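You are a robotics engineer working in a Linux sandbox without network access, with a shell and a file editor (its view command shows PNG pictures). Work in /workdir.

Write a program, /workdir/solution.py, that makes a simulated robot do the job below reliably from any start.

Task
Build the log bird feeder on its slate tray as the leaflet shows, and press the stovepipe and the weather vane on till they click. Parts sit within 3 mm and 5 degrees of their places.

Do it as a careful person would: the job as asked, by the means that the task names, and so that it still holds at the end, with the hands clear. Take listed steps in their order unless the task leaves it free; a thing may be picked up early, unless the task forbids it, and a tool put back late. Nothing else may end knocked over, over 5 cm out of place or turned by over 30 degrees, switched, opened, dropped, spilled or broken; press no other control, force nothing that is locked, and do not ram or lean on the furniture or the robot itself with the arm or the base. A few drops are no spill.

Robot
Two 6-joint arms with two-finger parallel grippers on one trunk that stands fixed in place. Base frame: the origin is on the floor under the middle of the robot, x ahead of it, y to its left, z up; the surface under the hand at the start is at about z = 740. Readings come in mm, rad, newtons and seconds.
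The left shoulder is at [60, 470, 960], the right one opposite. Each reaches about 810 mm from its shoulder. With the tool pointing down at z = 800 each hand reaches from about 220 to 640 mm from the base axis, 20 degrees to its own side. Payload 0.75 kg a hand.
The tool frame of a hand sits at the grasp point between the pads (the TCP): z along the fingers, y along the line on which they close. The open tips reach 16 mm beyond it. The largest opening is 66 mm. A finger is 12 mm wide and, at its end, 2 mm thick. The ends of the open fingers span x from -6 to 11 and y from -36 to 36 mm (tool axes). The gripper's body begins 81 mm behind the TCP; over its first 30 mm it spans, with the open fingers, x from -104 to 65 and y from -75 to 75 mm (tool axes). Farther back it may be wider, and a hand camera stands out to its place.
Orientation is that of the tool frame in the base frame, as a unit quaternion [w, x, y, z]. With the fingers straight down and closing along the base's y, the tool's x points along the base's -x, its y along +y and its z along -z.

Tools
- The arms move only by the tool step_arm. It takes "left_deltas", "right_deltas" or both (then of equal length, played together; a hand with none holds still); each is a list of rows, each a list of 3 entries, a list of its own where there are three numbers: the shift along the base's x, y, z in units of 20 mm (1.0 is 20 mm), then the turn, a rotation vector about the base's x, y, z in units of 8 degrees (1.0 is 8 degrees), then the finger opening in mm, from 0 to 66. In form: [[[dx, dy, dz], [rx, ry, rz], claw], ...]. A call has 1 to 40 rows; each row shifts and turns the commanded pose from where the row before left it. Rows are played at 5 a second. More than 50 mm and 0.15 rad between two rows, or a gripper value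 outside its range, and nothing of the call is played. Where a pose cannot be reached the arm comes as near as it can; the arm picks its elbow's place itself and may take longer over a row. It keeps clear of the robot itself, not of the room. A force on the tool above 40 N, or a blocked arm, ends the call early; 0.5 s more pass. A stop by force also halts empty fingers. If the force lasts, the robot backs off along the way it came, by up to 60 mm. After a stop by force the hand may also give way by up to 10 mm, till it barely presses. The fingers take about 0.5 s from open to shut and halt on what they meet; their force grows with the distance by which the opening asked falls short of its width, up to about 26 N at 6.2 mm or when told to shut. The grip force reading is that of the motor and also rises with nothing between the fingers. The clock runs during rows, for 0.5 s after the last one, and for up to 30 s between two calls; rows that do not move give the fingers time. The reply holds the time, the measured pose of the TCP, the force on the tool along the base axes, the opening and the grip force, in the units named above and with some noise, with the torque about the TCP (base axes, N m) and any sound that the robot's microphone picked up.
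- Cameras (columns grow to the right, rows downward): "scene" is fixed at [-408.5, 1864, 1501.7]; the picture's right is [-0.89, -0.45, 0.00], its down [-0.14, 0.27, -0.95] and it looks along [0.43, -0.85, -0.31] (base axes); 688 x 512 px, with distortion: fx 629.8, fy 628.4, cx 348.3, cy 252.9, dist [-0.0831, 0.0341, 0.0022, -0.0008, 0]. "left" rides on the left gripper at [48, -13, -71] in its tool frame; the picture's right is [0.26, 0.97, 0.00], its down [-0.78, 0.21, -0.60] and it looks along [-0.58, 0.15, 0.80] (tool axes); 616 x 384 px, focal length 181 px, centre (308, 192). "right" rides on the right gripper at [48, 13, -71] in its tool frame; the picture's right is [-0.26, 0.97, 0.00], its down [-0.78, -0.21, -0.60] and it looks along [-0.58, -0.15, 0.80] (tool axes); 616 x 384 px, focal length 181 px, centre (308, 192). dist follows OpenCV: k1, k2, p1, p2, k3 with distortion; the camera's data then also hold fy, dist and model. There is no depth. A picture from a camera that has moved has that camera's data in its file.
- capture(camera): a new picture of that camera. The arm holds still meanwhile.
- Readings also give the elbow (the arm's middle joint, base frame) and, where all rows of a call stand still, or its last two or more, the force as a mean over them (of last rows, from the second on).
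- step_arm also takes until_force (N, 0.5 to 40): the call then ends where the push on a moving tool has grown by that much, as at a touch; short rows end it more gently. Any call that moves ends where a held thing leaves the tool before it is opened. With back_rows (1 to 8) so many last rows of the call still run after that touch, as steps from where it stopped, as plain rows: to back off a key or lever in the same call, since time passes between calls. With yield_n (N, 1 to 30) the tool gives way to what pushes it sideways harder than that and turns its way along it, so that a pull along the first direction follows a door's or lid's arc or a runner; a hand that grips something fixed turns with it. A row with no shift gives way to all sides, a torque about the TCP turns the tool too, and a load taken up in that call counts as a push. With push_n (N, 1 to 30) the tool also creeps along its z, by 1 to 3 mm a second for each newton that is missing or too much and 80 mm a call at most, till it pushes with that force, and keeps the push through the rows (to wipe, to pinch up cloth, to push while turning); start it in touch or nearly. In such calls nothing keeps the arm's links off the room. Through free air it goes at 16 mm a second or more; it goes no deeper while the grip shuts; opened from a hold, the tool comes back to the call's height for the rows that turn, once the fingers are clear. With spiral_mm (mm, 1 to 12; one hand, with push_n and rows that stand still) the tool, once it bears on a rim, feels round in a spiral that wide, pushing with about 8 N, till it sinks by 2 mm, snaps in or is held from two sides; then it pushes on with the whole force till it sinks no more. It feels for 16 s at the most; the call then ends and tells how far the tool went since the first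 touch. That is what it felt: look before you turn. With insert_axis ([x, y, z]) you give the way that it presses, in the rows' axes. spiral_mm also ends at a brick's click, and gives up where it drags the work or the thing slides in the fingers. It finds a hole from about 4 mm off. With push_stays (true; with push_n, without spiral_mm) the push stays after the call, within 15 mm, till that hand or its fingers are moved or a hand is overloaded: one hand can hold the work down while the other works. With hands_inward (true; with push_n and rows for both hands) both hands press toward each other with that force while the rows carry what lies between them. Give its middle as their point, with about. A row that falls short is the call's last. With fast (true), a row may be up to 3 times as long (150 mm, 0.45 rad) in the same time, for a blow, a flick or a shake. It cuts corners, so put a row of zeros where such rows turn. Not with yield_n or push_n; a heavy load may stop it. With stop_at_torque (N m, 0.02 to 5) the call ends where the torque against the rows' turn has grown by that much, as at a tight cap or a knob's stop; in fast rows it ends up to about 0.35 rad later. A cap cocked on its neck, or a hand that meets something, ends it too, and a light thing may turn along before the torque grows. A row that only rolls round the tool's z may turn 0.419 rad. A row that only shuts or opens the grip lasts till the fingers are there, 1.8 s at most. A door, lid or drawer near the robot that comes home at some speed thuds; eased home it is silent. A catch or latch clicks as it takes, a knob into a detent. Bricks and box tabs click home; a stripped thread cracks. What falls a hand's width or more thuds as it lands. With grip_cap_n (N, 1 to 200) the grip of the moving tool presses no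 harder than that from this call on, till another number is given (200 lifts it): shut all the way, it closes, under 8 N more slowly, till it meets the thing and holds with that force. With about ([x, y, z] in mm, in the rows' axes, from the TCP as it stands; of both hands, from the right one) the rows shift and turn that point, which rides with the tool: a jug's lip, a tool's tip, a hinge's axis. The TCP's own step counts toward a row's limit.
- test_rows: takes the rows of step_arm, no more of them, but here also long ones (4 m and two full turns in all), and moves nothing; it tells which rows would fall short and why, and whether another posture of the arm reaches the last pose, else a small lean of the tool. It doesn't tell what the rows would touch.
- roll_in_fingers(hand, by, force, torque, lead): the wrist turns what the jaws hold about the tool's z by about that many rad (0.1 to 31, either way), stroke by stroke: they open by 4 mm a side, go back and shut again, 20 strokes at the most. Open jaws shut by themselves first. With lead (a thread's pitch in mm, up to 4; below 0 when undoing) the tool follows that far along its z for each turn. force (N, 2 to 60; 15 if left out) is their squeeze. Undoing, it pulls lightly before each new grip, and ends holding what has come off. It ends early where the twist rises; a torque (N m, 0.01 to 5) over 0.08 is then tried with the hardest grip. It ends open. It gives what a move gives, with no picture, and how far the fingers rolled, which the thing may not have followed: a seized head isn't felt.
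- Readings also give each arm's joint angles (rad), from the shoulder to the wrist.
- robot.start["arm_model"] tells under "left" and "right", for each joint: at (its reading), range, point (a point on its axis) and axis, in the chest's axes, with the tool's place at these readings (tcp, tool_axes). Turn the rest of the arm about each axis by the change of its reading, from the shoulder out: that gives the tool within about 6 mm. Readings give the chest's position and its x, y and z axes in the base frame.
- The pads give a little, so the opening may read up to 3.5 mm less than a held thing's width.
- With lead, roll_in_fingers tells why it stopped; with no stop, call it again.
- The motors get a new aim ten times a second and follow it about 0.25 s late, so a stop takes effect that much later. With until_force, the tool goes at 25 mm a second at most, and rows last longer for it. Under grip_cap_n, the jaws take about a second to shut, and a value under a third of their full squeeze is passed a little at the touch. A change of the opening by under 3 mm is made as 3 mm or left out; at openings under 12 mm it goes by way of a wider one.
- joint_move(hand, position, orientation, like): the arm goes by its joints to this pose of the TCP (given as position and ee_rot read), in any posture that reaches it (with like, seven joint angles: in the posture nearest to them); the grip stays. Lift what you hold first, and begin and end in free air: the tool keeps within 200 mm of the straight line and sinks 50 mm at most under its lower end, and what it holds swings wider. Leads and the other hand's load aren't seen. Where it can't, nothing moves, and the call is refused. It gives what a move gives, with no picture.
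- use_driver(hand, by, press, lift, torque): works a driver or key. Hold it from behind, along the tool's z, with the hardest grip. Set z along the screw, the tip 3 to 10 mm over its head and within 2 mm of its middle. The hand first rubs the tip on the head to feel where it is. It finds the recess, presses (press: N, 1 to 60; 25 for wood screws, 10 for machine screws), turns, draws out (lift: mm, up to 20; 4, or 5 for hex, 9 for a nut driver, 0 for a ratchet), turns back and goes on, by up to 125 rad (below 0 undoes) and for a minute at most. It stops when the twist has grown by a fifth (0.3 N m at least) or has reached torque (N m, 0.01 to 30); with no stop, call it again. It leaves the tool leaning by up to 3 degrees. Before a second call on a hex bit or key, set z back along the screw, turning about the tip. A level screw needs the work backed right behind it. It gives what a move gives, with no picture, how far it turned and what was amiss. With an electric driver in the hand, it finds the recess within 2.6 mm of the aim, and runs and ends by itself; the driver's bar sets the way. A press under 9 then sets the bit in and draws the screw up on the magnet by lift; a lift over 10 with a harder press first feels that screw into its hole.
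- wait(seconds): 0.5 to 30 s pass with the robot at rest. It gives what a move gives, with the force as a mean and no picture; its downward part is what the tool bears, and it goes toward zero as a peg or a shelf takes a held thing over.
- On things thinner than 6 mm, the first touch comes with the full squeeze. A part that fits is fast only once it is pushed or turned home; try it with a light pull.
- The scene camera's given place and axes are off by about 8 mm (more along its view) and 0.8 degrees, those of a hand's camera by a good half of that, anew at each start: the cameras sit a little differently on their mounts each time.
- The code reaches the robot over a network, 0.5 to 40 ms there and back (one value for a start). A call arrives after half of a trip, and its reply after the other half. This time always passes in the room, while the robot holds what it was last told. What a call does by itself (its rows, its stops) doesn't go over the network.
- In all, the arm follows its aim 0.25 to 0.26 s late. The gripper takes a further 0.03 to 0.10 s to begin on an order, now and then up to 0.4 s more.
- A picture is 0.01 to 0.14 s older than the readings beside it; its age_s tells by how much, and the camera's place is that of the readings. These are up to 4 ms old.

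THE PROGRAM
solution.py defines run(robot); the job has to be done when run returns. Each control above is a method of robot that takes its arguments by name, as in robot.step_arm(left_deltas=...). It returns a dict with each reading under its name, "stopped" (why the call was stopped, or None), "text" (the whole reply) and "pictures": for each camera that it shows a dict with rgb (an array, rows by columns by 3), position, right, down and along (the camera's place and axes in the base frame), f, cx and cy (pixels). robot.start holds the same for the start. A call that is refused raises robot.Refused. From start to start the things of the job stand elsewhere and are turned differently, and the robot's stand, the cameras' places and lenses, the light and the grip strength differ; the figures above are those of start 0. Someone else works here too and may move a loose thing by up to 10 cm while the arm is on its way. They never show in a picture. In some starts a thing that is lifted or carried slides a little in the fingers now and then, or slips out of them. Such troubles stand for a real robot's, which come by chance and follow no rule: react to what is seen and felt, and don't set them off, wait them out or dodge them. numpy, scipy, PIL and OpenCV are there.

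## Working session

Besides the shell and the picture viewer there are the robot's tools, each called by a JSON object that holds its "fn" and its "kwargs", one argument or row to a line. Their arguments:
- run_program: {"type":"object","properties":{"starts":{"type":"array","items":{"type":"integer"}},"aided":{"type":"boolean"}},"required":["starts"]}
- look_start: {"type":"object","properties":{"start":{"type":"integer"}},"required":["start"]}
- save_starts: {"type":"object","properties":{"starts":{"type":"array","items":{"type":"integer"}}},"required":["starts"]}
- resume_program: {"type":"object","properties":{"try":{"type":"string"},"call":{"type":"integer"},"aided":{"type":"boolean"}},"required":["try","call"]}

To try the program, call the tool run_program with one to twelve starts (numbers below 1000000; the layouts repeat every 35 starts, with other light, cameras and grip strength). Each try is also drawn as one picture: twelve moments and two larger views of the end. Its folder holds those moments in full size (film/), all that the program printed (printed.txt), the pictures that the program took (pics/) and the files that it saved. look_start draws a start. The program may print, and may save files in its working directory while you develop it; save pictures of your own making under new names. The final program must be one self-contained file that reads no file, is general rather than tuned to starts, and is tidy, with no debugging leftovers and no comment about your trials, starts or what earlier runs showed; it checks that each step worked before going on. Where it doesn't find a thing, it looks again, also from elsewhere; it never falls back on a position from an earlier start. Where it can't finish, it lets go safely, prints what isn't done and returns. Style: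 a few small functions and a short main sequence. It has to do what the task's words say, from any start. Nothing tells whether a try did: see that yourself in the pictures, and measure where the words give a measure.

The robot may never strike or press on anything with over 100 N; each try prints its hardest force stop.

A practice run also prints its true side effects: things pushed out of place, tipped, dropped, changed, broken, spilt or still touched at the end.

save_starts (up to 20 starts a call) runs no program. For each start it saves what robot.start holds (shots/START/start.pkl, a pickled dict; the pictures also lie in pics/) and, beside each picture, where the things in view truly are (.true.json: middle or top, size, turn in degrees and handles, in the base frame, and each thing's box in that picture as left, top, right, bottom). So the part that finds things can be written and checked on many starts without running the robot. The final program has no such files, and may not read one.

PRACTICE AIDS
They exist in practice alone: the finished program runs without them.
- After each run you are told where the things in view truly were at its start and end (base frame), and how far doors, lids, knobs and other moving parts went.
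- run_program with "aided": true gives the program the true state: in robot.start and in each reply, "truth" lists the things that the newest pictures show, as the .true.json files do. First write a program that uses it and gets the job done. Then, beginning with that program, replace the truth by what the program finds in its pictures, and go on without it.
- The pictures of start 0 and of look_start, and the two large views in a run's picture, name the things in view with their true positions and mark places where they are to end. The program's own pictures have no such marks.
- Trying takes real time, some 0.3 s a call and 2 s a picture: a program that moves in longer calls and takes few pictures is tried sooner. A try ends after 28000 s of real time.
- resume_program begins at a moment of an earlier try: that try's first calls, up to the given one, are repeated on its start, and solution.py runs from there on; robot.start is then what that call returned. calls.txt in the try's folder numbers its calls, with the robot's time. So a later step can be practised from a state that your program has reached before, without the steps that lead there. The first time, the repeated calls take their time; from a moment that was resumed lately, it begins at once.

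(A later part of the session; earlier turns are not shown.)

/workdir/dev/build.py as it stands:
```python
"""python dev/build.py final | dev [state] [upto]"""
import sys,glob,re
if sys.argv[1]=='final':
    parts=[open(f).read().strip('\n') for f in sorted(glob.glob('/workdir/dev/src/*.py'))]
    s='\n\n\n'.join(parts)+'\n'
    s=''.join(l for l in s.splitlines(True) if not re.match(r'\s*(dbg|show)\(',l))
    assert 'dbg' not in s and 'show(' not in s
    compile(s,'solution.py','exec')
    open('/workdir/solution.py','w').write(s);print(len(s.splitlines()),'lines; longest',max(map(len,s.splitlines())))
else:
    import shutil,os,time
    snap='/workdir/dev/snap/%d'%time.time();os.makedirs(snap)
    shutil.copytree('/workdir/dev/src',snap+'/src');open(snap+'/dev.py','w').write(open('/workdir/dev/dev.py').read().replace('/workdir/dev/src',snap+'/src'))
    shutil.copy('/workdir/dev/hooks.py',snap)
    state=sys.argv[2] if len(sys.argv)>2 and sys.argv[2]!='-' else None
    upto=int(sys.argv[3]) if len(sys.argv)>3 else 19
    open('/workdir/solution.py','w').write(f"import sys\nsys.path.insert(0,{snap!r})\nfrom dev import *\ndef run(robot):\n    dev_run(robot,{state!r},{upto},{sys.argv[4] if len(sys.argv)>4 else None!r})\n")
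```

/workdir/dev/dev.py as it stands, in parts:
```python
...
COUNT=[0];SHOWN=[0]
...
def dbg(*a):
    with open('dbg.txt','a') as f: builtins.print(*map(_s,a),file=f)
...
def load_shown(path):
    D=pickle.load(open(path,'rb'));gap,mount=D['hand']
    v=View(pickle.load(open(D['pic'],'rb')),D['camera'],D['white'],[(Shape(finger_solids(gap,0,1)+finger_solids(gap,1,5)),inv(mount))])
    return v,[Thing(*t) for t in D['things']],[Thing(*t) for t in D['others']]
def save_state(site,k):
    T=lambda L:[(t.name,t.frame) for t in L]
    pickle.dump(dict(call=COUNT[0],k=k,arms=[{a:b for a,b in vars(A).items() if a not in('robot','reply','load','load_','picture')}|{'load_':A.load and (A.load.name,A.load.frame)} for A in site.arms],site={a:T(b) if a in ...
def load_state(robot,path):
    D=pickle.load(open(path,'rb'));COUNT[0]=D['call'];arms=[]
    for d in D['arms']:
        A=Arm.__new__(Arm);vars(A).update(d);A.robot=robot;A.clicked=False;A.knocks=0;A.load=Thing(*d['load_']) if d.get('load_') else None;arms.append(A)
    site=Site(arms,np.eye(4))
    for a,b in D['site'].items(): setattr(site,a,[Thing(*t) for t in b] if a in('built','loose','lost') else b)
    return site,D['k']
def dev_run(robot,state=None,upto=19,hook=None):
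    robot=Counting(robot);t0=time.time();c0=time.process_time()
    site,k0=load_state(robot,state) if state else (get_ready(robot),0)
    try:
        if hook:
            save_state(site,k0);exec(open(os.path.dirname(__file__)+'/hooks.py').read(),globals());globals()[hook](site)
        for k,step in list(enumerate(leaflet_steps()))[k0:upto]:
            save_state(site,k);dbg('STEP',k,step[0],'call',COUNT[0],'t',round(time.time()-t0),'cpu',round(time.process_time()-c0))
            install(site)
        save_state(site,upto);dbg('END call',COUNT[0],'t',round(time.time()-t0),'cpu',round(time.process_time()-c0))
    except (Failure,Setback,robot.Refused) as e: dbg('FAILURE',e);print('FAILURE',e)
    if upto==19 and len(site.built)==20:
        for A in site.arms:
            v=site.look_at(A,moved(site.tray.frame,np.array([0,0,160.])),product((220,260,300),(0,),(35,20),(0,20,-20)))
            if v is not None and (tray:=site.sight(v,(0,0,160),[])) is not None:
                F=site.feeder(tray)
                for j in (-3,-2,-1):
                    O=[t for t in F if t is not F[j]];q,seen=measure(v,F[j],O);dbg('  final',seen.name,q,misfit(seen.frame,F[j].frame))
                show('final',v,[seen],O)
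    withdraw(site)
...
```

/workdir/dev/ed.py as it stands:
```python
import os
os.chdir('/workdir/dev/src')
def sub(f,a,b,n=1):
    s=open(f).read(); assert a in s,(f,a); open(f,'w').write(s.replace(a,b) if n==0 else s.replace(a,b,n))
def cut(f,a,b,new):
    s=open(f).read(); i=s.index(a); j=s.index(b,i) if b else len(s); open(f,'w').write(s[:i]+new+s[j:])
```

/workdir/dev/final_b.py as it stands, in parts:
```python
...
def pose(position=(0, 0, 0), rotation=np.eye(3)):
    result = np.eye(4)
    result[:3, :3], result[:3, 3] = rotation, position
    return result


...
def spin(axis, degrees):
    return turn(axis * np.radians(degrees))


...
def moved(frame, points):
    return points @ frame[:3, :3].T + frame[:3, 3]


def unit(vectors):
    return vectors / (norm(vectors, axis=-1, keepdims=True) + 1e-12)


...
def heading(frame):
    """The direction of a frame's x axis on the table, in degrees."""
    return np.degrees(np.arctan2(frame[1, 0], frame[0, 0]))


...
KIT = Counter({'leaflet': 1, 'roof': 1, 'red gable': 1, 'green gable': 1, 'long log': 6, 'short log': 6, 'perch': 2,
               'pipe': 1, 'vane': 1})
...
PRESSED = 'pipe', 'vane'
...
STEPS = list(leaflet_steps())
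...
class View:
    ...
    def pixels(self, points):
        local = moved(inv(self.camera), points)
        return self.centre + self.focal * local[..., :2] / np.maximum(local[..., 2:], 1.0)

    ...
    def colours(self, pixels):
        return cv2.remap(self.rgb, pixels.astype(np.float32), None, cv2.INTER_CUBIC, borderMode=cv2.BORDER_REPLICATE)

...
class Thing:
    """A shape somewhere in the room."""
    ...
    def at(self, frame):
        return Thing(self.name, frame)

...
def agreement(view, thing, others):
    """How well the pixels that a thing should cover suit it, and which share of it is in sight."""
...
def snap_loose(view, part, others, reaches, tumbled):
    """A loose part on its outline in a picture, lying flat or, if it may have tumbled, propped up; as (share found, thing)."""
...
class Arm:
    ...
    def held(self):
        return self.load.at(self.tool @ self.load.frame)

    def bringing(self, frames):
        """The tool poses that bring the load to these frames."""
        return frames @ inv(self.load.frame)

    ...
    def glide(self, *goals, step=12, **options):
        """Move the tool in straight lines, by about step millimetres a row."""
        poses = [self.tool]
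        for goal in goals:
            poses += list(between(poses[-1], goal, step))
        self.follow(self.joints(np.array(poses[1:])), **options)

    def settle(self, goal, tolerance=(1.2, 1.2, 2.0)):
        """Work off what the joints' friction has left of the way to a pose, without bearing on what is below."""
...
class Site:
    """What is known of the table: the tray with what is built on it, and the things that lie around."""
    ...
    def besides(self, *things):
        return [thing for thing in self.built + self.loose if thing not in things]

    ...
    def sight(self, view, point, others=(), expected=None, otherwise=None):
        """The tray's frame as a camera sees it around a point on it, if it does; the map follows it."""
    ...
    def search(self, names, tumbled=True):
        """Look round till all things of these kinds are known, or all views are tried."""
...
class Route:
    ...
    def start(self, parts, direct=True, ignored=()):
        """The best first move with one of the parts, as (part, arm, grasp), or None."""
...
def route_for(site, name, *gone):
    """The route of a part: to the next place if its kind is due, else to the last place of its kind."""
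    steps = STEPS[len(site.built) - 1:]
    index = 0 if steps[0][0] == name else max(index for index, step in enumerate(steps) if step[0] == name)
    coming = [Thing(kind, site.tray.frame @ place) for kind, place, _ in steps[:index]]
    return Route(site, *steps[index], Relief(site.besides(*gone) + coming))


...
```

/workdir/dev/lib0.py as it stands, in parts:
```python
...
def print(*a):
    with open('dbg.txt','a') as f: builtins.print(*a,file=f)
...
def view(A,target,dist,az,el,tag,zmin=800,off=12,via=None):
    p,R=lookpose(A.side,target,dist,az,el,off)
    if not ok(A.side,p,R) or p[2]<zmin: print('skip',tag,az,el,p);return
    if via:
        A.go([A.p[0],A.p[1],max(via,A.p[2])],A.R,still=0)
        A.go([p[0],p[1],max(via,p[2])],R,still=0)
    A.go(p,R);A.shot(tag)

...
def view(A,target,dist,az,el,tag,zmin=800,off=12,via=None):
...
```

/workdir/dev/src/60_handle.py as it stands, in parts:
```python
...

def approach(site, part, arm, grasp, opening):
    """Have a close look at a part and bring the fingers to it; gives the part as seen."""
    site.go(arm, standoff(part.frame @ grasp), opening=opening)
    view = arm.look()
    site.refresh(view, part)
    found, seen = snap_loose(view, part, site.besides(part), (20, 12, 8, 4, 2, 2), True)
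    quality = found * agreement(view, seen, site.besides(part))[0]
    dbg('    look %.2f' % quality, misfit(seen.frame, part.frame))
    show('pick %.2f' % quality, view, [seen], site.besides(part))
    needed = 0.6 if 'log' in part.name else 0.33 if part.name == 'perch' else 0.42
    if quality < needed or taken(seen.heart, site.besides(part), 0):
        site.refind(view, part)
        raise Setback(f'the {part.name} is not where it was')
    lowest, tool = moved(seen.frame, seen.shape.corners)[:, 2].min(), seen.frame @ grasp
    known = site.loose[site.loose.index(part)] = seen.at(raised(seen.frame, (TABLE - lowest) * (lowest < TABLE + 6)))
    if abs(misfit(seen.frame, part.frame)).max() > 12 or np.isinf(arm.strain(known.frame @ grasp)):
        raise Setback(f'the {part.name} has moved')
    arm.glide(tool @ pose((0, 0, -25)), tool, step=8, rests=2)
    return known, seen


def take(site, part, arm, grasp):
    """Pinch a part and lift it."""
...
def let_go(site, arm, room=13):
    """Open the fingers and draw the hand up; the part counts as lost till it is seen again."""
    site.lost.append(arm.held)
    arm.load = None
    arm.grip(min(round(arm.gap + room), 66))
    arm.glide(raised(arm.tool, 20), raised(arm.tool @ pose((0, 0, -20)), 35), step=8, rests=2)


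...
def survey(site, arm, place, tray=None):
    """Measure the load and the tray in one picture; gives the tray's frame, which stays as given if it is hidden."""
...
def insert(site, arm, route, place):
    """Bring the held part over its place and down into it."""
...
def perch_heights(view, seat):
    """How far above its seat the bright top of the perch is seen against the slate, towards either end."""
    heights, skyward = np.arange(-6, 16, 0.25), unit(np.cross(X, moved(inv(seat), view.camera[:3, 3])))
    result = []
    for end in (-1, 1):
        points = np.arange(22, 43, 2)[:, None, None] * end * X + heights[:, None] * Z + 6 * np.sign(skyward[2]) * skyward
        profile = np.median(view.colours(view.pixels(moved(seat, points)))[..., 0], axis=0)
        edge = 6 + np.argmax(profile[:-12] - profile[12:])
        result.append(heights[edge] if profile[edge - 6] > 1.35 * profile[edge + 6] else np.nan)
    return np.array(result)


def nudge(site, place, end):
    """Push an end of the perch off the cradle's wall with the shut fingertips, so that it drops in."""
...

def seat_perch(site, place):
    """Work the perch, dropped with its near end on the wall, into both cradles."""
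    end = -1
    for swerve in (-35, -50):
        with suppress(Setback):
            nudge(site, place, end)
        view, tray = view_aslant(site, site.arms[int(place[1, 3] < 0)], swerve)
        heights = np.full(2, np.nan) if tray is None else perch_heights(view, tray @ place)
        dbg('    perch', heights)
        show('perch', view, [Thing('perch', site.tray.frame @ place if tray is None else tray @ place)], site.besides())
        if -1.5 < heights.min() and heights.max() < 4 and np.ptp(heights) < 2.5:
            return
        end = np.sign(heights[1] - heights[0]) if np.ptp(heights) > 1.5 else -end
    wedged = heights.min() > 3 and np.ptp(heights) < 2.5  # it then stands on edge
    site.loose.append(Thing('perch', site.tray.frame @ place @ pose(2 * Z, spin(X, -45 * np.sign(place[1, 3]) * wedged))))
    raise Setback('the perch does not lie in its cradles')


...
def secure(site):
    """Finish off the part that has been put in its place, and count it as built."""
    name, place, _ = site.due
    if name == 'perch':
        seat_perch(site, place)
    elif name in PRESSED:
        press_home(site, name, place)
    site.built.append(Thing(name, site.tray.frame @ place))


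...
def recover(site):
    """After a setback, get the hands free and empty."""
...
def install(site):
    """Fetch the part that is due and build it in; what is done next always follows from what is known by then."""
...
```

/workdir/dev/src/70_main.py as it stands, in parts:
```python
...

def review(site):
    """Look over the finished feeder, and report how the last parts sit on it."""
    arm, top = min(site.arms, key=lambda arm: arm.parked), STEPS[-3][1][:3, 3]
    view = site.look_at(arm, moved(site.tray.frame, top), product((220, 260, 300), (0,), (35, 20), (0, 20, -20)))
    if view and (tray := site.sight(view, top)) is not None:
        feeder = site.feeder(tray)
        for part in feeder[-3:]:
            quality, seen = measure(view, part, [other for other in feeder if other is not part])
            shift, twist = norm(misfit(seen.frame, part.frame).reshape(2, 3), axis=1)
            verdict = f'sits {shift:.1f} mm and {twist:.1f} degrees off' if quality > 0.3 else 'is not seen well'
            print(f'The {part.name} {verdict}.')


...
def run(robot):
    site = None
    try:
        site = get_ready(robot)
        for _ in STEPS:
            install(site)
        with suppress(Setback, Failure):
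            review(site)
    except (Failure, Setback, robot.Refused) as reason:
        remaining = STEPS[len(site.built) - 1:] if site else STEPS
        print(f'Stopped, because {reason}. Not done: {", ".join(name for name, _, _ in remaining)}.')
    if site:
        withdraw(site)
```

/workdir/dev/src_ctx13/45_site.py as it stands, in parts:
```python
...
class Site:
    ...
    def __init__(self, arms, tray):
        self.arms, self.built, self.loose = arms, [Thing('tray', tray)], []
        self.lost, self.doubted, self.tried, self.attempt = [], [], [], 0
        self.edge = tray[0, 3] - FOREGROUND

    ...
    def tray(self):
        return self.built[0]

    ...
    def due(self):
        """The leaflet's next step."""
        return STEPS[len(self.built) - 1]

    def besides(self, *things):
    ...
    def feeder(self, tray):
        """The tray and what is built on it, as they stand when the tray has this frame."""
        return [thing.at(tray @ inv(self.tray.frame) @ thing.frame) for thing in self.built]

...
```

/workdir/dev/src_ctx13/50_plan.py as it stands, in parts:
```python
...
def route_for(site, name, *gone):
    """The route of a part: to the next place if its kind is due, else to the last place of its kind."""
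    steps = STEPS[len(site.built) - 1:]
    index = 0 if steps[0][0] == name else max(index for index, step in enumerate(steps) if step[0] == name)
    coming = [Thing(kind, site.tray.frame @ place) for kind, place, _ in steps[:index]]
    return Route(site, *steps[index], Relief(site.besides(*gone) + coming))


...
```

```bash
cd /workdir/dev && cat > e_.py <<'EOF'
from ed import *
sub('45_site.py', "        self.arms, self.built, self.loose = arms, [Thing('tray', tray)], []", "        self.arms, self.built, self.loose, self.steps = arms, [Thing('tray', tray)], [], list(STEPS)")
sub('45_site.py', '''        return STEPS[len(self.built) - 1]
''', '''        return self.steps[0]

    def tick_off(self):
        """Count the part that is due as built."""
        name, place, _ = self.steps.pop(0)
        self.built.append(Thing(name, self.tray.frame @ place))

    def reopen(self, step):
        """Make a step that was done due again."""
        self.built.remove(min(self.built, key=lambda thing: norm(thing.frame - self.tray.frame @ step[1])))
        self.steps.insert(0, step)
''')
sub('50_plan.py', "    steps = STEPS[len(site.built) - 1:]\n", "    steps = site.steps\n")
sub('60_handle.py', '''def seat_perch(site, place):
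    """Work the perch, dropped with its near end on the wall, into both cradles."""
    end = -1
    for swerve in (-35, -50):
        with suppress(Setback):
            nudge(site, place, end)
''', '''def seat_perch(site, place, end):
    """Work the perch into both cradles; end is the one known to lie on a wall, or 0 to have a look first."""
    for swerve in (-35, -50):
        with suppress(Setback):
            if end:
                nudge(site, place, end)
''')
sub('60_handle.py', "if np.ptp(heights) > 1.5 else -end\n", "if np.ptp(heights) > 1.5 else -end or -1\n")
sub('60_handle.py', "        seat_perch(site, place)\n", "        seat_perch(site, place, end=-1)\n")
sub('60_handle.py', "    site.built.append(Thing(name, site.tray.frame @ place))\n", "    site.tick_off()\n")
sub('70_main.py', '''def review(site):''', '''def recheck(site, step):
    """Make sure that a perch, which nothing holds in its cradles, has not been knocked out of them since it was laid."""
    site.reopen(step)
    try:
        seat_perch(site, step[1], end=0)
        site.tick_off()
    except Setback:
        dbg('  RECHECK failed')
        recover(site)
        install(site)


def review(site):''')
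sub('70_main.py', "        for part in feeder[-3:]:\n", "        for part in (part for part in feeder if part.name in ('roof', *PRESSED)):\n")
sub('70_main.py', '''        for _ in STEPS:
            install(site)
''', '''        while site.steps:
            install(site)
        for perch in STEPS[:KIT['perch']]:
            recheck(site, perch)
''')
sub('70_main.py', "        remaining = STEPS[len(site.built) - 1:] if site else STEPS\n", "        remaining = site.steps if site else STEPS\n")
EOF
python e_.py && cd .. && python - <<'EOF'
import sys; sys.path.insert(0,'/workdir/dev')
from dev import *
def ph(view,seat,mode):
    heights, skyward = np.arange(-6, 16, 0.25), unit(np.cross(X, moved(inv(seat), view.camera[:3, 3])))
    result = [];rat=[]
    for end in (-1, 1):
        points = np.arange(22, 43, 2)[:, None, None] * end * X + heights[:, None] * Z + 6 * np.sign(skyward[2]) * skyward
        c=view.colours(view.pixels(moved(seat, points)))
        profile = np.median(c[...,0] if mode==0 else (c/view.white).min(axis=-1), axis=0)
        edge = 6 + np.argmax(profile[:-12] - profile[12:])
        result.append(heights[edge]);rat.append(profile[edge - 6]/ profile[edge + 6])
    return np.array(result+rat)
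fs=sorted(glob.glob('/workdir/runs/04[2-7]_*/shown/*perch.pkl'));print(len(fs))
R=[]
for f in fs:
    try: v,t,o=load_shown(f)
    except Exception as e: continue
    a,b=ph(v,t[0].frame,0),ph(v,t[0].frame,1);R.append([*a,*b])
    if abs(a-b)[:2].max()>0.3 or b[2:].min()<1.5 or a[:2].max()>3: print(f[14:],a,b)
R=np.array(R);print(len(R));print(np.percentile(R,[0,5,50,95,100],axis=0))
EOF
rm -f dbg.txt; grep -n "def route_for" -A7 dev/src/50_plan.py
```

```text
88
042_start2011/shown/0085_perch.pkl [3.25 7.5  2.46 2.29] [3.25 7.5  2.46 2.29]
043_start2003/shown/0082_perch.pkl [ 2.75 12.25  2.12  1.06] [ 2.75 12.25  2.12  1.06]
043_start2003/shown/0089_perch.pkl [ 2.25 10.    2.12  1.04] [ 2.25 10.    2.09  1.04]
043_start2003/shown/0117_perch.pkl [4.5  5.   1.04 2.44] [4.5  5.   1.04 2.44]
043_start2003/shown/0124_perch.pkl [6.5  4.75 1.07 2.39] [6.5  4.75 1.07 2.39]
043_start2023/shown/0083_perch.pkl [2.   1.5  2.44 2.1 ] [2.   2.   2.44 2.17]
044_start3009/shown/0117_perch.pkl [3.5  9.5  2.89 2.74] [3.5  9.5  2.89 2.74]
045_start3522/shown/0117_perch.pkl [6.   6.   2.21 2.22] [6.   6.   2.21 2.22]
045_start3522/shown/0127_perch.pkl [5.75 5.75 2.15 2.07] [5.75 5.75 2.15 2.07]
88
[[ 1.    1.    1.04  1.04  1.    1.    1.04  1.04]
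 [ 1.25  1.25  2.01  1.91  1.25  1.25  2.01  1.91]
 [ 2.    1.75  2.41  2.42  2.    1.75  2.41  2.42]
 [ 3.41  5.91  2.99  2.93  3.41  5.91  2.99  2.93]
 [ 6.5  12.25  3.16  3.29  6.5  12.25  3.16  3.29]]
190:def route_for(site, name, *gone):
191-    """The route of a part: to the next place if its kind is due, else to the last place of its kind."""
192-    steps = site.steps
193-    index = 0 if steps[0][0] == name else max(index for index, step in enumerate(steps) if step[0] == name)
194-    coming = [Thing(kind, site.tray.frame @ place) for kind, place, _ in steps[:index]]
195-    return Route(site, *steps[index], Relief(site.besides(*gone) + coming))
196-
197-
```

```bash
cd /workdir/dev && cat > e_.py <<'EOF'
from ed import *
sub('60_handle.py', "        profile = np.median(view.colours(view.pixels(moved(seat, points)))[..., 0], axis=0)\n",
 "        profile = np.median((view.colours(view.pixels(moved(seat, points))) / view.white).min(axis=-1), axis=0)\n")
sub('60_handle.py', "How far above its seat the bright top of the perch is seen against the slate, towards either end.", "How far above its seat the white top of the perch is seen against slate or wood, towards either end.")
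sub('../dev.py', "if a not in('arms','tried')}", "if a not in('arms','tried','steps')}")
sub('../dev.py', "    return site,D['k']", "    site.steps=list(STEPS[D['k']:])\n    return site,D['k']")
sub('../dev.py', "        if hook:\n", "        if hook and not hook.startswith('late_'):\n")
sub('../dev.py', "        save_state(site,upto);dbg('END call'", """        if upto==19:
            save_state(site,upto)
            if hook and hook.startswith('late_'): exec(open(os.path.dirname(__file__)+'/hooks.py').read(),globals());globals()[hook](site)
            for perch in STEPS[:2]: dbg('RECHECK call',COUNT[0]);recheck(site,perch)
        save_state(site,20);dbg('END call'""")
sub('../dev.py', "for j in (-3,-2,-1):", "for j in [j for j,t in enumerate(F) if t.name in('roof','pipe','vane')]:")
open('../hooks.py','a').write('''
def knock(site,i,dx,dy,yaw,dz=13):
    "take a perch and let it go beside its seat, then forget about it"
    step=STEPS[i];site.reopen(step);part=Thing('perch',site.tray.frame@step[1]);site.loose.append(part);site.tried=[]
    for n in range(4):
        try:
            site.search({'perch'});part=[t for t in site.loose if t.name=='perch'][0]
            move=route_for(site,'perch',part).start([part]);take(site,*move);break
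        except Setback as s: dbg('  knock setback',s);recover(site)
    arm=move[1];tray=survey(site,arm,step[1]);s=np.sign(step[1][1,3])
    h=arm.held.frame;c=moved(tray,step[1][:3,3]+(dx,s*dy,dz));hd=(heading(h)-heading(tray)+90)%180-90
    tool=arm.bringing(pose(c,spin(Z,s*yaw-hd)@h[:3,:3]));arm.glide(tool,step=4,rests=2);arm.settle(tool,(1,1,2));let_go(site,arm)
    site.lost=[];site.tick_off();dbg('KNOCKED',i,dx,dy,yaw,'call',COUNT[0])
def late_knocks(site):
    for perch in STEPS[:2]: dbg('RECHECK call',COUNT[0]);recheck(site,perch)
    for i,*how in ((0,1,-4,4),(1,-5,0,0),(1,0,4,4),(0,0,45,10)):
        knock(site,i,*how);recheck(site,STEPS[i]);dbg('RECHECKED call',COUNT[0])
''')
EOF
python e_.py && cd .. && python dev/build.py dev /workdir/runs/047_start4200/state18.pkl 19 late_knocks
```

```text
(no output)
```

{"fn": "resume_program", "kwargs": {
  "try": "047_start4200",
  "call": 542
}}

```text
start 4200: the program ran to its end; ended at 2157 s after 498 calls; force stops 2, the hardest at 40 N; side effects: none; picture: runs/053_start4200/film.png
truly, at the start (base frame, mm): birch perch middle [348.0, -11.0, 746.0], turned -175.0 degrees; birch perch middle [645.0, -123.0, 746.0], turned -91.0 degrees; long log middle [316.0, 353.0, 752.0], turned -72.0 degrees; long log middle [388.0, 350.0, 752.0], turned -94.0 degrees; short log middle [340.0, 234.0, 752.0], turned 178.0 degrees; short log middle [319.0, 80.0, 752.0], turned 108.0 degrees; long log middle [437.0, 363.0, 752.0], turned -95.0 degrees; long log middle [491.0, 365.0, 752.0], turned -92.0 degrees; short log middle [436.0, 204.0, 752.0], turned -90.0 degrees; short log middle [518.0, 217.0, 752.0], turned -47.0 degrees; long log middle [562.0, 489.0, 752.0], turned -159.0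 degrees; long log middle [657.0, 404.0, 752.0], turned -3.0 degrees; short log middle [647.0, 322.0, 752.0], turned -179.0 degrees; short log middle [634.0, 120.0, 752.0], turned 101.0 degrees; red gable middle [504.0, -202.0, 789.0], turned -83.0 degrees; green gable middle [593.0, -194.0, 789.0], turned -91.0 degrees
truly, at the end (base frame, mm): birch perch middle [526.0, -130.0, 776.0], turned -177.0 degrees; birch perch middle [330.0, 63.0, 747.0], turned 112.0 degrees; long log middle [486.0, -39.0, 789.0], turned 93.0 degrees; long log middle [556.0, -36.0, 789.0], turned -87.0 degrees; short log middle [519.0, 7.0, 778.0], turned 3.0 degrees; short log middle [524.0, -82.0, 778.0], turned 4.0 degrees; long log middle [485.0, -39.0, 766.0], turned -87.0 degrees; long log middle [556.0, -35.0, 766.0], turned 93.0 degrees; short log middle [524.0, -82.0, 801.0], turned 3.0 degrees; short log middle [519.0, 7.0, 801.0], turned 3.0 degrees; long log middle [556.0, -35.0, 813.0], turned -87.0 degrees; long log middle [487.0, -39.0, 813.0], turned -87.0 degrees; short log middle [524.0, -82.0, 825.0], turned -176.0 degrees; short log middle [519.0, 8.0, 825.0], turned -176.0 degrees; red gable middle [486.0, -39.0, 875.0], turned -87.0 degrees; green gable middle [556.0, -36.0, 875.0], turned -87.0 degrees
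FAILURE the perch cannot reach its place as it is held
```

```bash
cd /workdir; awk '/RECHECK call/{p=1} p' runs/053_start4200/dbg.txt | grep -v "settle\|sight 0.[5-9]" | cut -c1-170 | head -190
```

```text
RECHECK call 597
    perch [2.2 2.2]
RECHECK call 599
    perch [1.2 1.8]
  start perch [508.7 -96.5 776.0] right cost 12.4 grasp 5.0 staged
    look 0.95 [-2.1 -1.6 -0.7 0.0 0.2 -0.4]
    gap 13.00 [-1.1 1.1 1.4 -0.1 -0.3 -0.4]
    load 0.83 [-0.0 -5.3 -1.2 -30.1 1.4 0.5]
    load 0.89 [-0.4 0.1 -0.7 -0.0 0.7 0.1]
KNOCKED 0 1 -4 4 call 620
    perch [12.0 5.5]
    nudged -1.00 right [-7.4 0.8 -4.5 -0.2 0.7 0.8]
    perch [2.2 2.5]
RECHECKED call 630
  start perch [514.1 95.0 776.0] left cost 12.4 grasp 6.0 staged
    look 0.99 [-0.0 1.7 -1.4 -0.0 0.2 -0.4]
    gap 13.00 [-1.2 0.9 3.0 -0.3 -0.2 -0.3]
    load 0.85 [0.5 6.8 -0.8 35.7 1.3 -0.8]
    load 0.87 [-0.2 -0.1 -0.5 -0.0 0.5 -0.1]
KNOCKED 1 -5 0 0 call 648
    perch [8.8 4.0]
    nudged -1.00 left [-4.9 -2.0 -7.2 0.3 0.7 -0.3]
    perch [8.0 6.0]
  RECHECK failed
  start perch [514.7 90.7 778.0] left cost 2.4 grasp 0.0 direct
    look 0.53 [-13.0 -5.9 5.6 1.1 -4.1 1.9]
  SETBACK the perch has moved
  start perch [501.7 91.1 786.1] left cost 3.0 grasp 0.1 direct
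    look 0.48 [-7.0 -1.2 0.8 0.0 -0.1 -0.1]
    gap 0.00 [-2.5 0.7 3.4 -0.1 -0.1 -0.5]
  SETBACK the fingers missed the perch
  start perch [494.6 90.5 787.3] left cost 3.6 grasp 0.0 direct
    look 0.50 [2.5 -0.8 0.1 0.0 -0.2 0.1]
    gap 0.00 [-0.3 0.2 4.1 0.1 -0.1 -0.2]
  SETBACK the fingers missed the perch
  start perch [497.1 90.1 788.0] left cost 4.4 grasp 0.1 direct
    look 0.38 [-11.3 -0.2 0.1 0.0 -0.1 -0.1]
    gap 0.00 [-2.5 2.2 3.3 -0.3 -0.2 -0.4]
  SETBACK the fingers missed the perch
  start perch [485.8 89.7 787.8] left cost 4.8 grasp 0.0 direct
    look 0.54 [9.3 -0.5 0.7 0.0 -0.1 -0.0]
    gap 0.00 [-1.8 -1.0 2.9 -0.1 -0.1 0.1]
  SETBACK the fingers missed the perch
  start perch [495.1 90.1 789.1] left cost 5.6 grasp 0.1 direct
    look 0.53 [-1.4 -0.1 -1.9 -0.0 0.2 -0.0]
    gap 0.00 [-2.1 2.2 3.5 -0.3 -0.2 -0.3]
  SETBACK the fingers missed the perch
  start perch [493.8 88.7 787.7] left cost 6.0 grasp 0.0 direct
    look 0.58 [3.9 -1.2 -1.2 0.0 -0.3 0.4]
    gap 0.00 [-1.4 -0.7 2.9 0.4 -0.1 0.0]
  SETBACK the fingers missed the perch
  start perch [497.7 87.1 787.8] left cost 6.4 grasp 2.0 direct
    look 0.49 [1.3 2.4 -0.0 0.0 0.4 0.3]
    gap 0.00 [-1.3 0.2 3.3 -0.2 -0.0 -0.1]
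  SETBACK the fingers missed the perch
  start perch [499.0 88.8 786.2] left cost 6.6 grasp 2.1 direct
    look 0.47 [-5.4 0.8 0.5 0.0 -0.0 0.0]
    gap 0.00 [-0.5 0.7 3.7 -0.2 -0.1 -0.0]
  SETBACK the fingers missed the perch
  start perch [493.6 89.5 785.8] left cost 6.8 grasp 0.1 direct
    look 0.49 [0.9 -3.3 -1.7 -0.0 0.1 -0.3]
    gap 0.00 [-2.4 1.0 3.3 0.0 -0.2 -0.4]
  SETBACK the fingers missed the perch
  start perch [494.6 86.0 786.9] left cost 8.5 grasp 2.1 direct
    look 0.43 [6.1 2.1 1.4 0.0 -0.2 0.1]
    gap 0.00 [0.1 0.0 3.4 -0.1 -0.0 -0.3]
  SETBACK the fingers missed the perch
  start perch [500.7 88.7 786.6] left cost 7.6 grasp 2.0 direct
    look 0.48 [-0.4 0.2 -1.8 -0.0 0.1 0.0]
    gap 0.00 [-0.4 1.3 3.3 -0.3 -0.1 0.0]
  SETBACK the fingers missed the perch
  start perch [500.4 87.6 785.2] left cost 8.4 grasp 2.2 direct
    look 0.56 [1.9 3.5 2.0 0.0 -0.4 0.4]
    gap 0.00 [1.4 1.4 3.2 -0.4 0.3 0.0]
  SETBACK the fingers missed the perch
  start perch [502.1 91.6 784.2] left cost 7.2 grasp 0.0 direct
    look 0.69 [10.5 -6.2 -3.6 -0.0 0.5 -0.6]
    gap 0.00 [-2.0 0.5 2.6 -0.2 -0.4 0.2]
  SETBACK the fingers missed the perch
  start perch [512.9 85.1 786.2] left cost 8.8 grasp 2.0 direct
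    look 0.51 [-12.7 1.0 1.3 0.0 -0.3 0.2]
  SETBACK the perch has moved
  start perch [500.1 86.3 786.1] left cost 9.4 grasp 0.1 direct
    look 0.45 [3.3 -2.2 -4.2 2.5 -0.7 -0.4]
    gap 0.00 [-1.5 -1.0 -0.5 -0.1 -0.5 -0.2]
  SETBACK the fingers missed the perch
  start perch [503.7 81.9 784.7] left cost 13.4 grasp 4.0 staged
    look 0.49 [-2.4 3.3 -0.1 -0.0 1.5 0.3]
    gap 0.00 [-2.0 -0.4 0.2 -0.3 -0.1 0.1]
  SETBACK the fingers missed the perch
  start perch [501.3 84.2 782.3] left cost 10.2 grasp 2.1 direct
    look 0.61 [13.1 -2.5 -1.0 -0.0 0.1 -0.1]
  SETBACK the perch has moved
  start perch [514.5 82.0 783.4] left cost 14.1 grasp 4.0 staged
    look 0.62 [10.6 6.1 2.2 0.0 -0.0 0.4]
    gap 0.00 [1.0 1.5 2.9 -0.1 -0.1 0.2]
  SETBACK the fingers missed the perch
  start perch [525.0 88.3 781.2] left cost 8.4 grasp 0.0 direct
    look 0.72 [-18.6 -8.0 -5.1 0.0 0.5 -0.5]
  SETBACK the perch has moved
  start perch [506.7 78.5 782.4] left cost 17.9 grasp 7.0 staged
    look 0.77 [-5.7 6.8 2.1 0.0 -0.5 0.5]
    gap 0.00 [2.7 1.4 2.4 0.0 0.4 0.2]
  SETBACK the fingers missed the perch
  start perch [500.9 84.8 779.4] left cost 11.0 grasp 2.2 direct
    look 0.40 [-12.1 -4.4 4.3 -0.4 -1.4 -0.2]
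  SETBACK the perch has moved
  start perch [488.7 84.0 785.4] left cost 13.4 grasp 3.7 direct
    look 0.44 [3.3 -0.2 0.6 0.0 -0.1 0.1]
    gap 0.00 [-0.7 -1.4 3.9 0.1 -0.3 0.2]
  SETBACK the fingers missed the perch
  start perch [492.0 84.4 786.1] left cost 12.1 grasp 2.1 direct
    look 0.44 [7.8 0.0 1.3 -0.0 0.0 -0.1]
    gap 0.00 [-0.3 -0.4 2.5 -0.1 -0.1 -0.0]
  SETBACK the fingers missed the perch
  start perch [499.8 85.6 787.3] left cost 12.1 grasp 0.9 direct
    look 0.63 [-2.7 -3.5 -2.9 -0.0 0.4 -0.5]
    gap 0.00 [-2.9 0.9 2.6 -0.1 -0.2 -0.2]
  SETBACK the fingers missed the perch
  start perch [497.2 81.0 787.4] left cost 16.1 grasp 4.1 staged
    look 0.74 [13.0 8.6 0.2 0.1 -1.0 1.7]
  SETBACK the perch has moved
  start perch [510.2 88.0 782.3] left cost 9.6 grasp 0.0 direct
    look 0.64 [4.1 -8.5 -5.2 -0.0 1.4 -1.5]
    gap 0.00 [-3.8 -2.0 -1.4 0.2 -0.9 0.1]
  SETBACK the fingers missed the perch
  start perch [514.9 78.4 784.2] left cost 18.9 grasp 7.2 staged
    look 0.75 [-16.2 2.7 1.6 0.0 -0.4 0.5]
  SETBACK the perch has moved
  start perch [498.6 81.1 783.1] left cost 17.0 grasp 4.1 staged
    look 0.71 [14.1 3.4 -1.2 0.0 -0.2 0.6]
  SETBACK the perch has moved
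  start perch [512.8 83.3 780.3] left cost 12.4 grasp 2.0 direct
    look 0.71 [2.7 -5.3 -3.0 -0.0 1.0 -1.0]
    gap 0.00 [-2.3 -2.4 0.4 0.1 -0.4 -0.2]
  SETBACK the fingers missed the perch
  start perch [515.7 77.5 781.7] left cost 20.0 grasp 6.9 staged
    look 0.63 [0.3 5.0 1.9 0.0 -0.5 0.7]
    gap 0.00 [0.1 -0.3 2.7 0.4 0.2 0.1]
  SETBACK the fingers missed the perch
  start perch [515.9 82.5 779.8] left cost 13.6 grasp 2.0 direct
    look 0.67 [0.3 -5.4 -2.3 -0.0 0.7 -0.7]
      [972] stopped=stopped in row 1 (left hand): the force on the tool passed its limit at 40 N (the readings are from after the stop); the commanded pose is now the mea
  SETBACK stopped in row 1 (left hand): the force on the tool passed its limit at 40 N (the readings are from after the stop); the commanded pose is now the measured one
  start perch [516.4 77.0 781.7] left cost 20.7 grasp 6.9 staged
    look 0.65 [0.8 3.7 0.9 0.0 -0.5 0.5]
    gap 0.00 [2.1 4.9 1.5 -0.0 0.2 0.2]
  SETBACK the fingers missed the perch
  start perch [517.2 80.4 779.9] left cost 17.9 grasp 4.0 staged
    look 0.68 [-2.5 -0.5 -1.0 0.0 -0.2 0.3]
      [991] stopped=stopped in row 1 (left hand): the force on the tool passed its limit at 40 N (the readings are from after the stop); the commanded pose is now the mea
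  SETBACK stopped in row 1 (left hand): the force on the tool passed its limit at 40 N (the readings are from after the stop); the commanded pose is now the measured one
  start perch [514.8 79.3 779.5] left cost 20.1 grasp 4.9 staged
    look 0.86 [-14.3 -4.6 -1.3 -0.0 0.7 -0.7]
  SETBACK the perch has moved
  start perch [500.6 74.4 781.3] left cost inf grasp 0.0 direct
  start perch [500.6 74.4 781.3] left cost inf grasp 0.0 direct
  start perch [500.6 74.4 781.3] left cost inf grasp 0.0 direct
    lost perch [500.6 74.4 781.3]
  SETBACK no perch can be reached
    sight 0.27 [1.7 -5.3 0.1 -0.0 0.0 0.9]
    inspect 0.89 [0.0 -1.4 0.7 -0.0 0.4 0.1]
    rival 0.87 [0.7 -1.0 3.9 0.9 4.0 -0.4]
    nudged -1 left [-5.7 -1.2 -1.2 0.5 0.7 -0.4]
    perch [8.8 7.2]
    nudged 1 left [-0.2 -1.1 3.8 0.2 -0.5 -0.3]
    perch [1.5 1.8]
RECHECKED call 1021
  start perch [515.6 55.3 776.0] left cost 12.4 grasp 6.0 staged
    look 0.87 [-0.4 -1.3 -1.4 -0.0 0.3 -0.2]
    gap 13.00 [0.1 1.1 3.3 -0.5 0.1 -0.0]
    load 0.63 [2.2 7.1 -0.0 35.5 -0.6 -0.3]
    load 0.57 [-0.0 -0.1 -0.2 0.0 -0.0 -0.0]
FAILURE the perch cannot reach its place as it is held
    load 0.73 [0.0 0.1 0.0 -0.0 0.0 0.2]
```

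```bash
cd /workdir && cat dev/sh.py; ls runs/053_start4200/shown | awk -F_ '$1>=596 && $1<=690' | grep jpg | tr '\n' ' '; grep -n "def snap_loose" -B32 -A28 dev/src/25_search.py
```

```text
import sys,glob,cv2,numpy as np
run=glob.glob(f'/workdir/runs/{sys.argv[1]}')[0]
fs=[f for p in sys.argv[2:] for f in sorted(glob.glob(f'{run}/shown/*{p}*.jpg'))]
ims=[cv2.imread(f) for f in fs];c=2 if len(ims)<=6 else 3
if c==3: ims=[cv2.resize(i,None,fx=.8,fy=.8,interpolation=cv2.INTER_AREA) for i in ims]
while len(ims)%c: ims.append(ims[0]*0)
cv2.imwrite('/tmp/a.png',np.vstack([np.hstack(ims[i:i+c]) for i in range(0,len(ims),c)]))
0599_perch.jpg 0599_sight.jpg 0602_perch.jpg 0602_sight.jpg 0605_pick.jpg 0615_load.jpg 0616_load.jpg 0616_sight.jpg 0622_perch.jpg 0622_sight.jpg 0624_sight.jpg 0630_perch.jpg 0630_sight.jpg 0633_pick.jpg 0641_load.jpg 0642_load.jpg 0642_sight.jpg 0650_perch.jpg 0650_sight.jpg 0652_sight.jpg 0658_perch.jpg 0658_sight.jpg 0662_pick.jpg 0666_pick.jpg 0678_pick.jpg 144-        return [thing.at(thing.frame @ pose((slide, 0, 0))) for slide in (0, 7, -7, 14, -14)]
145-    if 'log' in thing.name:
146-        now = np.degrees(np.arctan2(*thing.frame[2, 1:3])) * (abs(thing.frame[2, 0]) < 0.7)
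147-        rests = sorted((0, 45, -45, 90), key=lambda rest: abs((rest - now + 90) % 180 - 90))
148-        return [thing.at(thing.frame @ pose(rotation=spin(X, rest - now))) for rest in rests]
149-    if thing.name == 'vane':
150-        axis, yaws = (Z, (0, 20, -20, 40, -40)) if thing.frame[2, 2] > 0.7 else (Y, (0, 15, -15))
151-        return [thing.at(thing.frame @ pose(rotation=spin(axis, yaw) @ spin(Z, roll))) for roll in (0, 180) for yaw in yaws]
152-    middle = pose(moved(thing.frame, (thing.shape.low + thing.shape.high) / 2))
153-    yaws = {'pipe': (0, 20, -20, 180, 160, 200), 'roof': (0, 180)}.get(thing.name, (0,))
154-    return [thing.at(middle @ pose(rotation=spin(Z, yaw)) @ inv(middle) @ thing.frame) for yaw in yaws]
155-
156-
157-def snap(view, starts, others, spread, reaches, pivot=None):
158-    """Of several starts, the one that can be moved best onto its outline in a picture, as (share found, thing).
159-
160-    The notch of a log is easily taken for its end, so a log that fits poorly is also tried slid along.
161-    """
162-    def snapped(start, steps, handicap):
163-        motion, share = align(view, [start], others, pose(start.heart) if pivot is None else pivot, spread, steps)
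164-        return share - handicap, start.at(motion @ start.frame)
165-    found, seen = max((snapped(start, reaches, 0.04 * bool(index)) for index, start in enumerate(starts)), key=merit)
166-    slid = [seen.at(seen.frame @ pose((slide, 0, 0))) for slide in (9, -9) if 'log' in seen.name and 0.35 < found < 0.85]
167-    return max([(found, seen)] + [snapped(start, reaches[-3:], 0.04) for start in slid], key=merit)
168-
169-
170-def fit(view, starts, others, spread, reaches, pivot=None):
171-    """A thing snapped to a picture and judged by outline and colours, as (quality, thing)."""
172-    found, seen = snap(view, starts, others, spread, reaches, pivot)
173-    return found * agreement(view, seen, others)[0], seen
174-
175-
176:def snap_loose(view, part, others, reaches, tumbled):
177-    """A loose part on its outline in a picture, lying flat or, if it may have tumbled, propped up; as (share found, thing)."""
178-    flat = snap(view, doubles(part), others, (5, 5, 2, 0.6, 0.6, 7), reaches)
179-    if not tumbled or flat[0] > 0.75:
180-        return flat
181-    found, seen = snap(view, doubles(part), others, (8, 8, 10, 10, 10, 10), (20, 12, 8, 4, 2, 2))
182-    sunk = moved(seen.frame, seen.shape.corners)[:, 2].min() < TABLE - 6
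183-    return max(flat, (found - 0.1 - sunk, seen), key=merit)
184-
185-
186-def taken(point, things, margin=6):
187-    """Whether one of the things fills the room at a point; the tray does so only up to its slate."""
188-    return any(thing.holds(point, margin) and (thing.name != 'tray' or point[2] < thing.heart[2] + 3) for thing in things)
189-
190-
191-def find(views, name, others, count=1, centre=None, reach=300, tumbled=False):
192-    """The best fits of a part in pictures, as (quality, thing)."""
193-    leads = [(score, thing, view) for view in views for way in range(len(RESTS[name])) for score, thing in
194-             guesses(view, name, way, others, view.camera[:3, 3] if centre is None else centre, reach, tumbled)]
195-    fits, tried = [], []
196-    for _, thing, view in sorted(leads, key=merit, reverse=True):
197-        tries = [seer for seer, heart in tried if norm(thing.heart - heart) < 30]
198-        enough = len(tried) > 4 * count + 14 or len(tries) > (5 if count < 4 else 2) or tries.count(view) > 1
199-        if enough or taken(thing.heart, others):
200-            continue
201-        tried.append((view, thing.heart))
202-        found, thing = snap_loose(view, thing, others, (8, 4, 2, 2), tumbled)
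203-        witnesses = [view] + sorted(views, key=lambda other: norm(other.camera[:3, 3] - thing.heart))[:4] * (len(views) > 1)
204-        suits, shares = np.transpose([agreement(other, thing, others) for other in witnesses])
```

```bash
cd /workdir && python dev/sh.py 053_start4200 0622_perch 0630_perch 0650_perch 0658_perch 0662_pick 0666_pick
```

```text
(no output)
```

View /tmp/a.png

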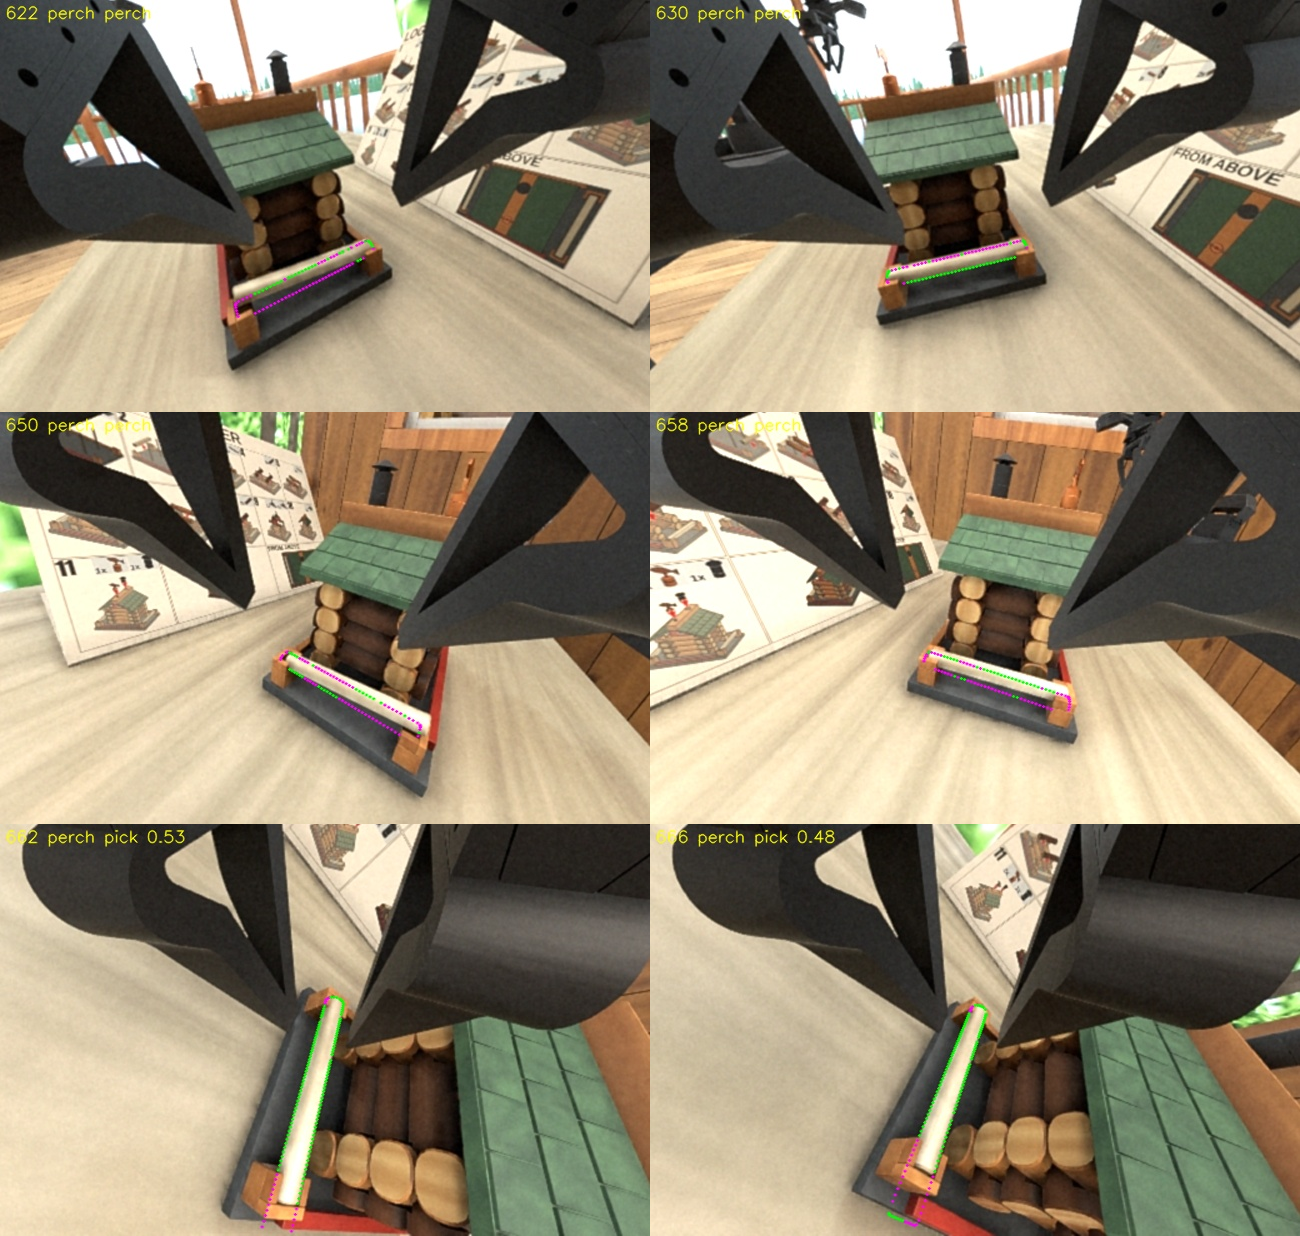

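```bash
cd /workdir/dev && cat > e_.py <<'EOF'
from ed import *
sub('60_handle.py', '''def approach(site, part, arm, grasp, opening):''', '''def locate_loose(site, view, part):
    """A loose part as a close picture shows it, as (quality, thing); a perch on its cradles is placed by the tray."""
    place = inv(site.tray.frame) @ part.frame
    if part.name == 'perch' and norm(abs(place[:3, 3]) - STEPS[1][1][:3, 3]) < 8:
        found, seen = 1, part.at(site.sight(view, place[:3, 3], otherwise=site.tray.frame) @ place)
    else:
        found, seen = snap_loose(view, part, site.besides(part), (20, 12, 8, 4, 2, 2), True)
    return found * agreement(view, seen, site.besides(part))[0], seen


def approach(site, part, arm, grasp, opening):''')
sub('60_handle.py', '''    found, seen = snap_loose(view, part, site.besides(part), (20, 12, 8, 4, 2, 2), True)
    quality = found * agreement(view, seen, site.besides(part))[0]
    dbg('    look''', '''    quality, seen = locate_loose(site, view, part)
    dbg('    look''')
sub('60_handle.py', "    for swerve in (-35, -50):\n        with suppress(Setback):\n            if end:", "    for swerve in (-35, -50, -42)[:3 - abs(end)]:\n        with suppress(Setback):\n            if end:")
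sub('../hooks.py', "tray=survey(site,arm,step[1])", "tray=survey(site,arm,route_for(site,'perch').place(arm))")
sub('../hooks.py', "((0,1,-4,4),(1,-5,0,0),(1,0,4,4),(0,0,45,10))", "((1,-5,0,0),(0,5,0,0),(1,0,4,4),(0,0,45,10))")
sub('../hooks.py', "    for perch in STEPS[:2]: dbg('RECHECK call',COUNT[0]);recheck(site,perch)\n    for i,*how", "    for i,*how")
EOF
python e_.py && cd .. && grep -n "^def both" -A3 dev/src/*.py && python - <<'EOF'
import sys; sys.path.insert(0,'/workdir/dev')
import dev
from dev import *
vars(dev)['dbg']=lambda *a:None
print(STEPS[0][1][:3,3],STEPS[1][1][:3,3])
for f in sorted(glob.glob('/workdir/runs/053_start4200/shown/*pick.pkl'))[4:14]+sorted(glob.glob('/workdir/runs/045_start3522/shown/01[23]*pick.pkl')):
    v,t,o=load_shown(f)
    if t[0].name!='perch': continue
    site=Site([],o[0].frame);site.built=[x for x in o if x.name!='leaflet' and norm((x.heart-o[0].heart)[:2])<110];site.loose=[x for x in o if x not in site.built]
    y=np.sign((inv(o[0].frame)@t[0].frame)[1,3])
    part=Thing('perch',site.tray.frame@pose((0,93*y,24),spin(X,-45*y)));site.loose.append(part)
    q,seen=locate_loose(site,v,part);print(f[-30:],round(q,2),seen.heart,t[0].heart)
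EOF
```

```text
dev/src/10_geometry.py:112:def both(half):
dev/src/10_geometry.py-113-    return -half, half
dev/src/10_geometry.py-114-
dev/src/10_geometry.py-115-
[  0. -93.  22.] [ 0. 93. 22.]
_start4200/shown/0633_pick.pkl 0.94 [514.74  97.86 777.59] [514.15  96.7  774.6 ]
_start4200/shown/0662_pick.pkl 0.91 [513.45  82.31 777.44] [501.7   91.07 786.13]
_start4200/shown/0666_pick.pkl 0.93 [513.17  82.48 777.45] [494.63  90.55 787.35]
_start4200/shown/0678_pick.pkl 0.96 [513.16  82.09 777.46] [497.12  90.08 788.02]
_start4200/shown/0691_pick.pkl 0.93 [513.02  82.19 777.38] [485.79  89.68 787.84]
_start4200/shown/0704_pick.pkl 0.96 [513.53  81.51 777.57] [495.09  90.11 789.05]
_start4200/shown/0716_pick.pkl 0.94 [513.11  81.58 777.4 ] [493.8   88.68 787.66]
_start4200/shown/0729_pick.pkl 0.76 [515.36  82.43 777.86] [497.72  87.1  787.79]
_start4200/shown/0741_pick.pkl 0.71 [515.56  84.45 777.71] [499.01  88.82 786.16]
_start4200/shown/0753_pick.pkl 0.96 [512.92  79.92 777.26] [493.62  89.49 785.84]
_start3522/shown/0131_pick.pkl 0.79 [456.16  43.69 777.65] [455.2   42.07 779.12]
```

```bash
cd /workdir/dev && cat > e_.py <<'EOF'
from ed import *
sub('60_handle.py', "for swerve in (-35, -50, -42)[:3 - abs(end)]:", "for swerve in (-35, -50) if end else (-35, -50, -42):")
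EOF
python e_.py && cd .. && awk '/KNOCKED 0/{p=1} p' runs/053_start4200/dbg.txt | cut -c1-150 | head -42; python dev/build.py dev /workdir/runs/047_start4200/state18.pkl 19 late_knocks
```

```text
KNOCKED 0 1 -4 4 call 620
    sight 0.64 [0.8 0.3 -0.1 0.1 -0.1 0.2]
    perch [12.0 5.5]
    sight 0.64 [0.1 0.2 -0.2 -0.1 -0.1 0.1]
      settle [1.3 0.3 2.9] 4.00
      settle [0.9 -0.1 0.3] -6.10
    nudged -1.00 right [-7.4 0.8 -4.5 -0.2 0.7 0.8]
    sight 0.66 [-1.1 8.5 -0.1 0.2 0.3 -1.9]
    perch [2.2 2.5]
RECHECKED call 630
  start perch [514.1 95.0 776.0] left cost 12.4 grasp 6.0 staged
    look 0.99 [-0.0 1.7 -1.4 -0.0 0.2 -0.4]
      settle [-0.2 1.2 7.4] 4.80
      settle [-1.3 1.0 1.1] -6.10
      settle [-1.7 -0.7 -2.4] -5.90
      settle [0.1 1.7 8.3] 3.50
      settle [-0.6 1.0 0.4] -6.60
    gap 13.00 [-1.2 0.9 3.0 -0.3 -0.2 -0.3]
    load 0.85 [0.5 6.8 -0.8 35.7 1.3 -0.8]
    load 0.87 [-0.2 -0.1 -0.5 -0.0 0.5 -0.1]
    sight 0.63 [0.3 2.5 -0.4 0.3 -0.2 -0.1]
      settle [-3.2 2.2 2.7] 8.40
      settle [-2.3 0.8 2.8] -5.80
      settle [0.4 -0.8 2.1] -6.00
KNOCKED 1 -5 0 0 call 648
    sight 0.73 [1.2 0.1 -0.2 -0.1 -0.0 -0.3]
    perch [8.8 4.0]
    sight 0.78 [-1.3 -1.5 -0.5 0.1 0.0 -0.3]
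      settle [-0.9 2.6 6.4] 3.80
      settle [-0.8 1.1 0.4] -6.60
    nudged -1.00 left [-4.9 -2.0 -7.2 0.3 0.7 -0.3]
    sight 0.50 [1.5 -5.1 0.2 0.0 -0.1 0.3]
    perch [8.0 6.0]
  RECHECK failed
  start perch [514.7 90.7 778.0] left cost 2.4 grasp 0.0 direct
    look 0.53 [-13.0 -5.9 5.6 1.1 -4.1 1.9]
  SETBACK the perch has moved
  start perch [501.7 91.1 786.1] left cost 3.0 grasp 0.1 direct
    look 0.48 [-7.0 -1.2 0.8 0.0 -0.1 -0.1]
      settle [0.0 1.0 8.4] 5.00
      settle [-1.8 1.0 1.8] -8.20
      settle [-0.9 -0.0 0.7] -7.50
```

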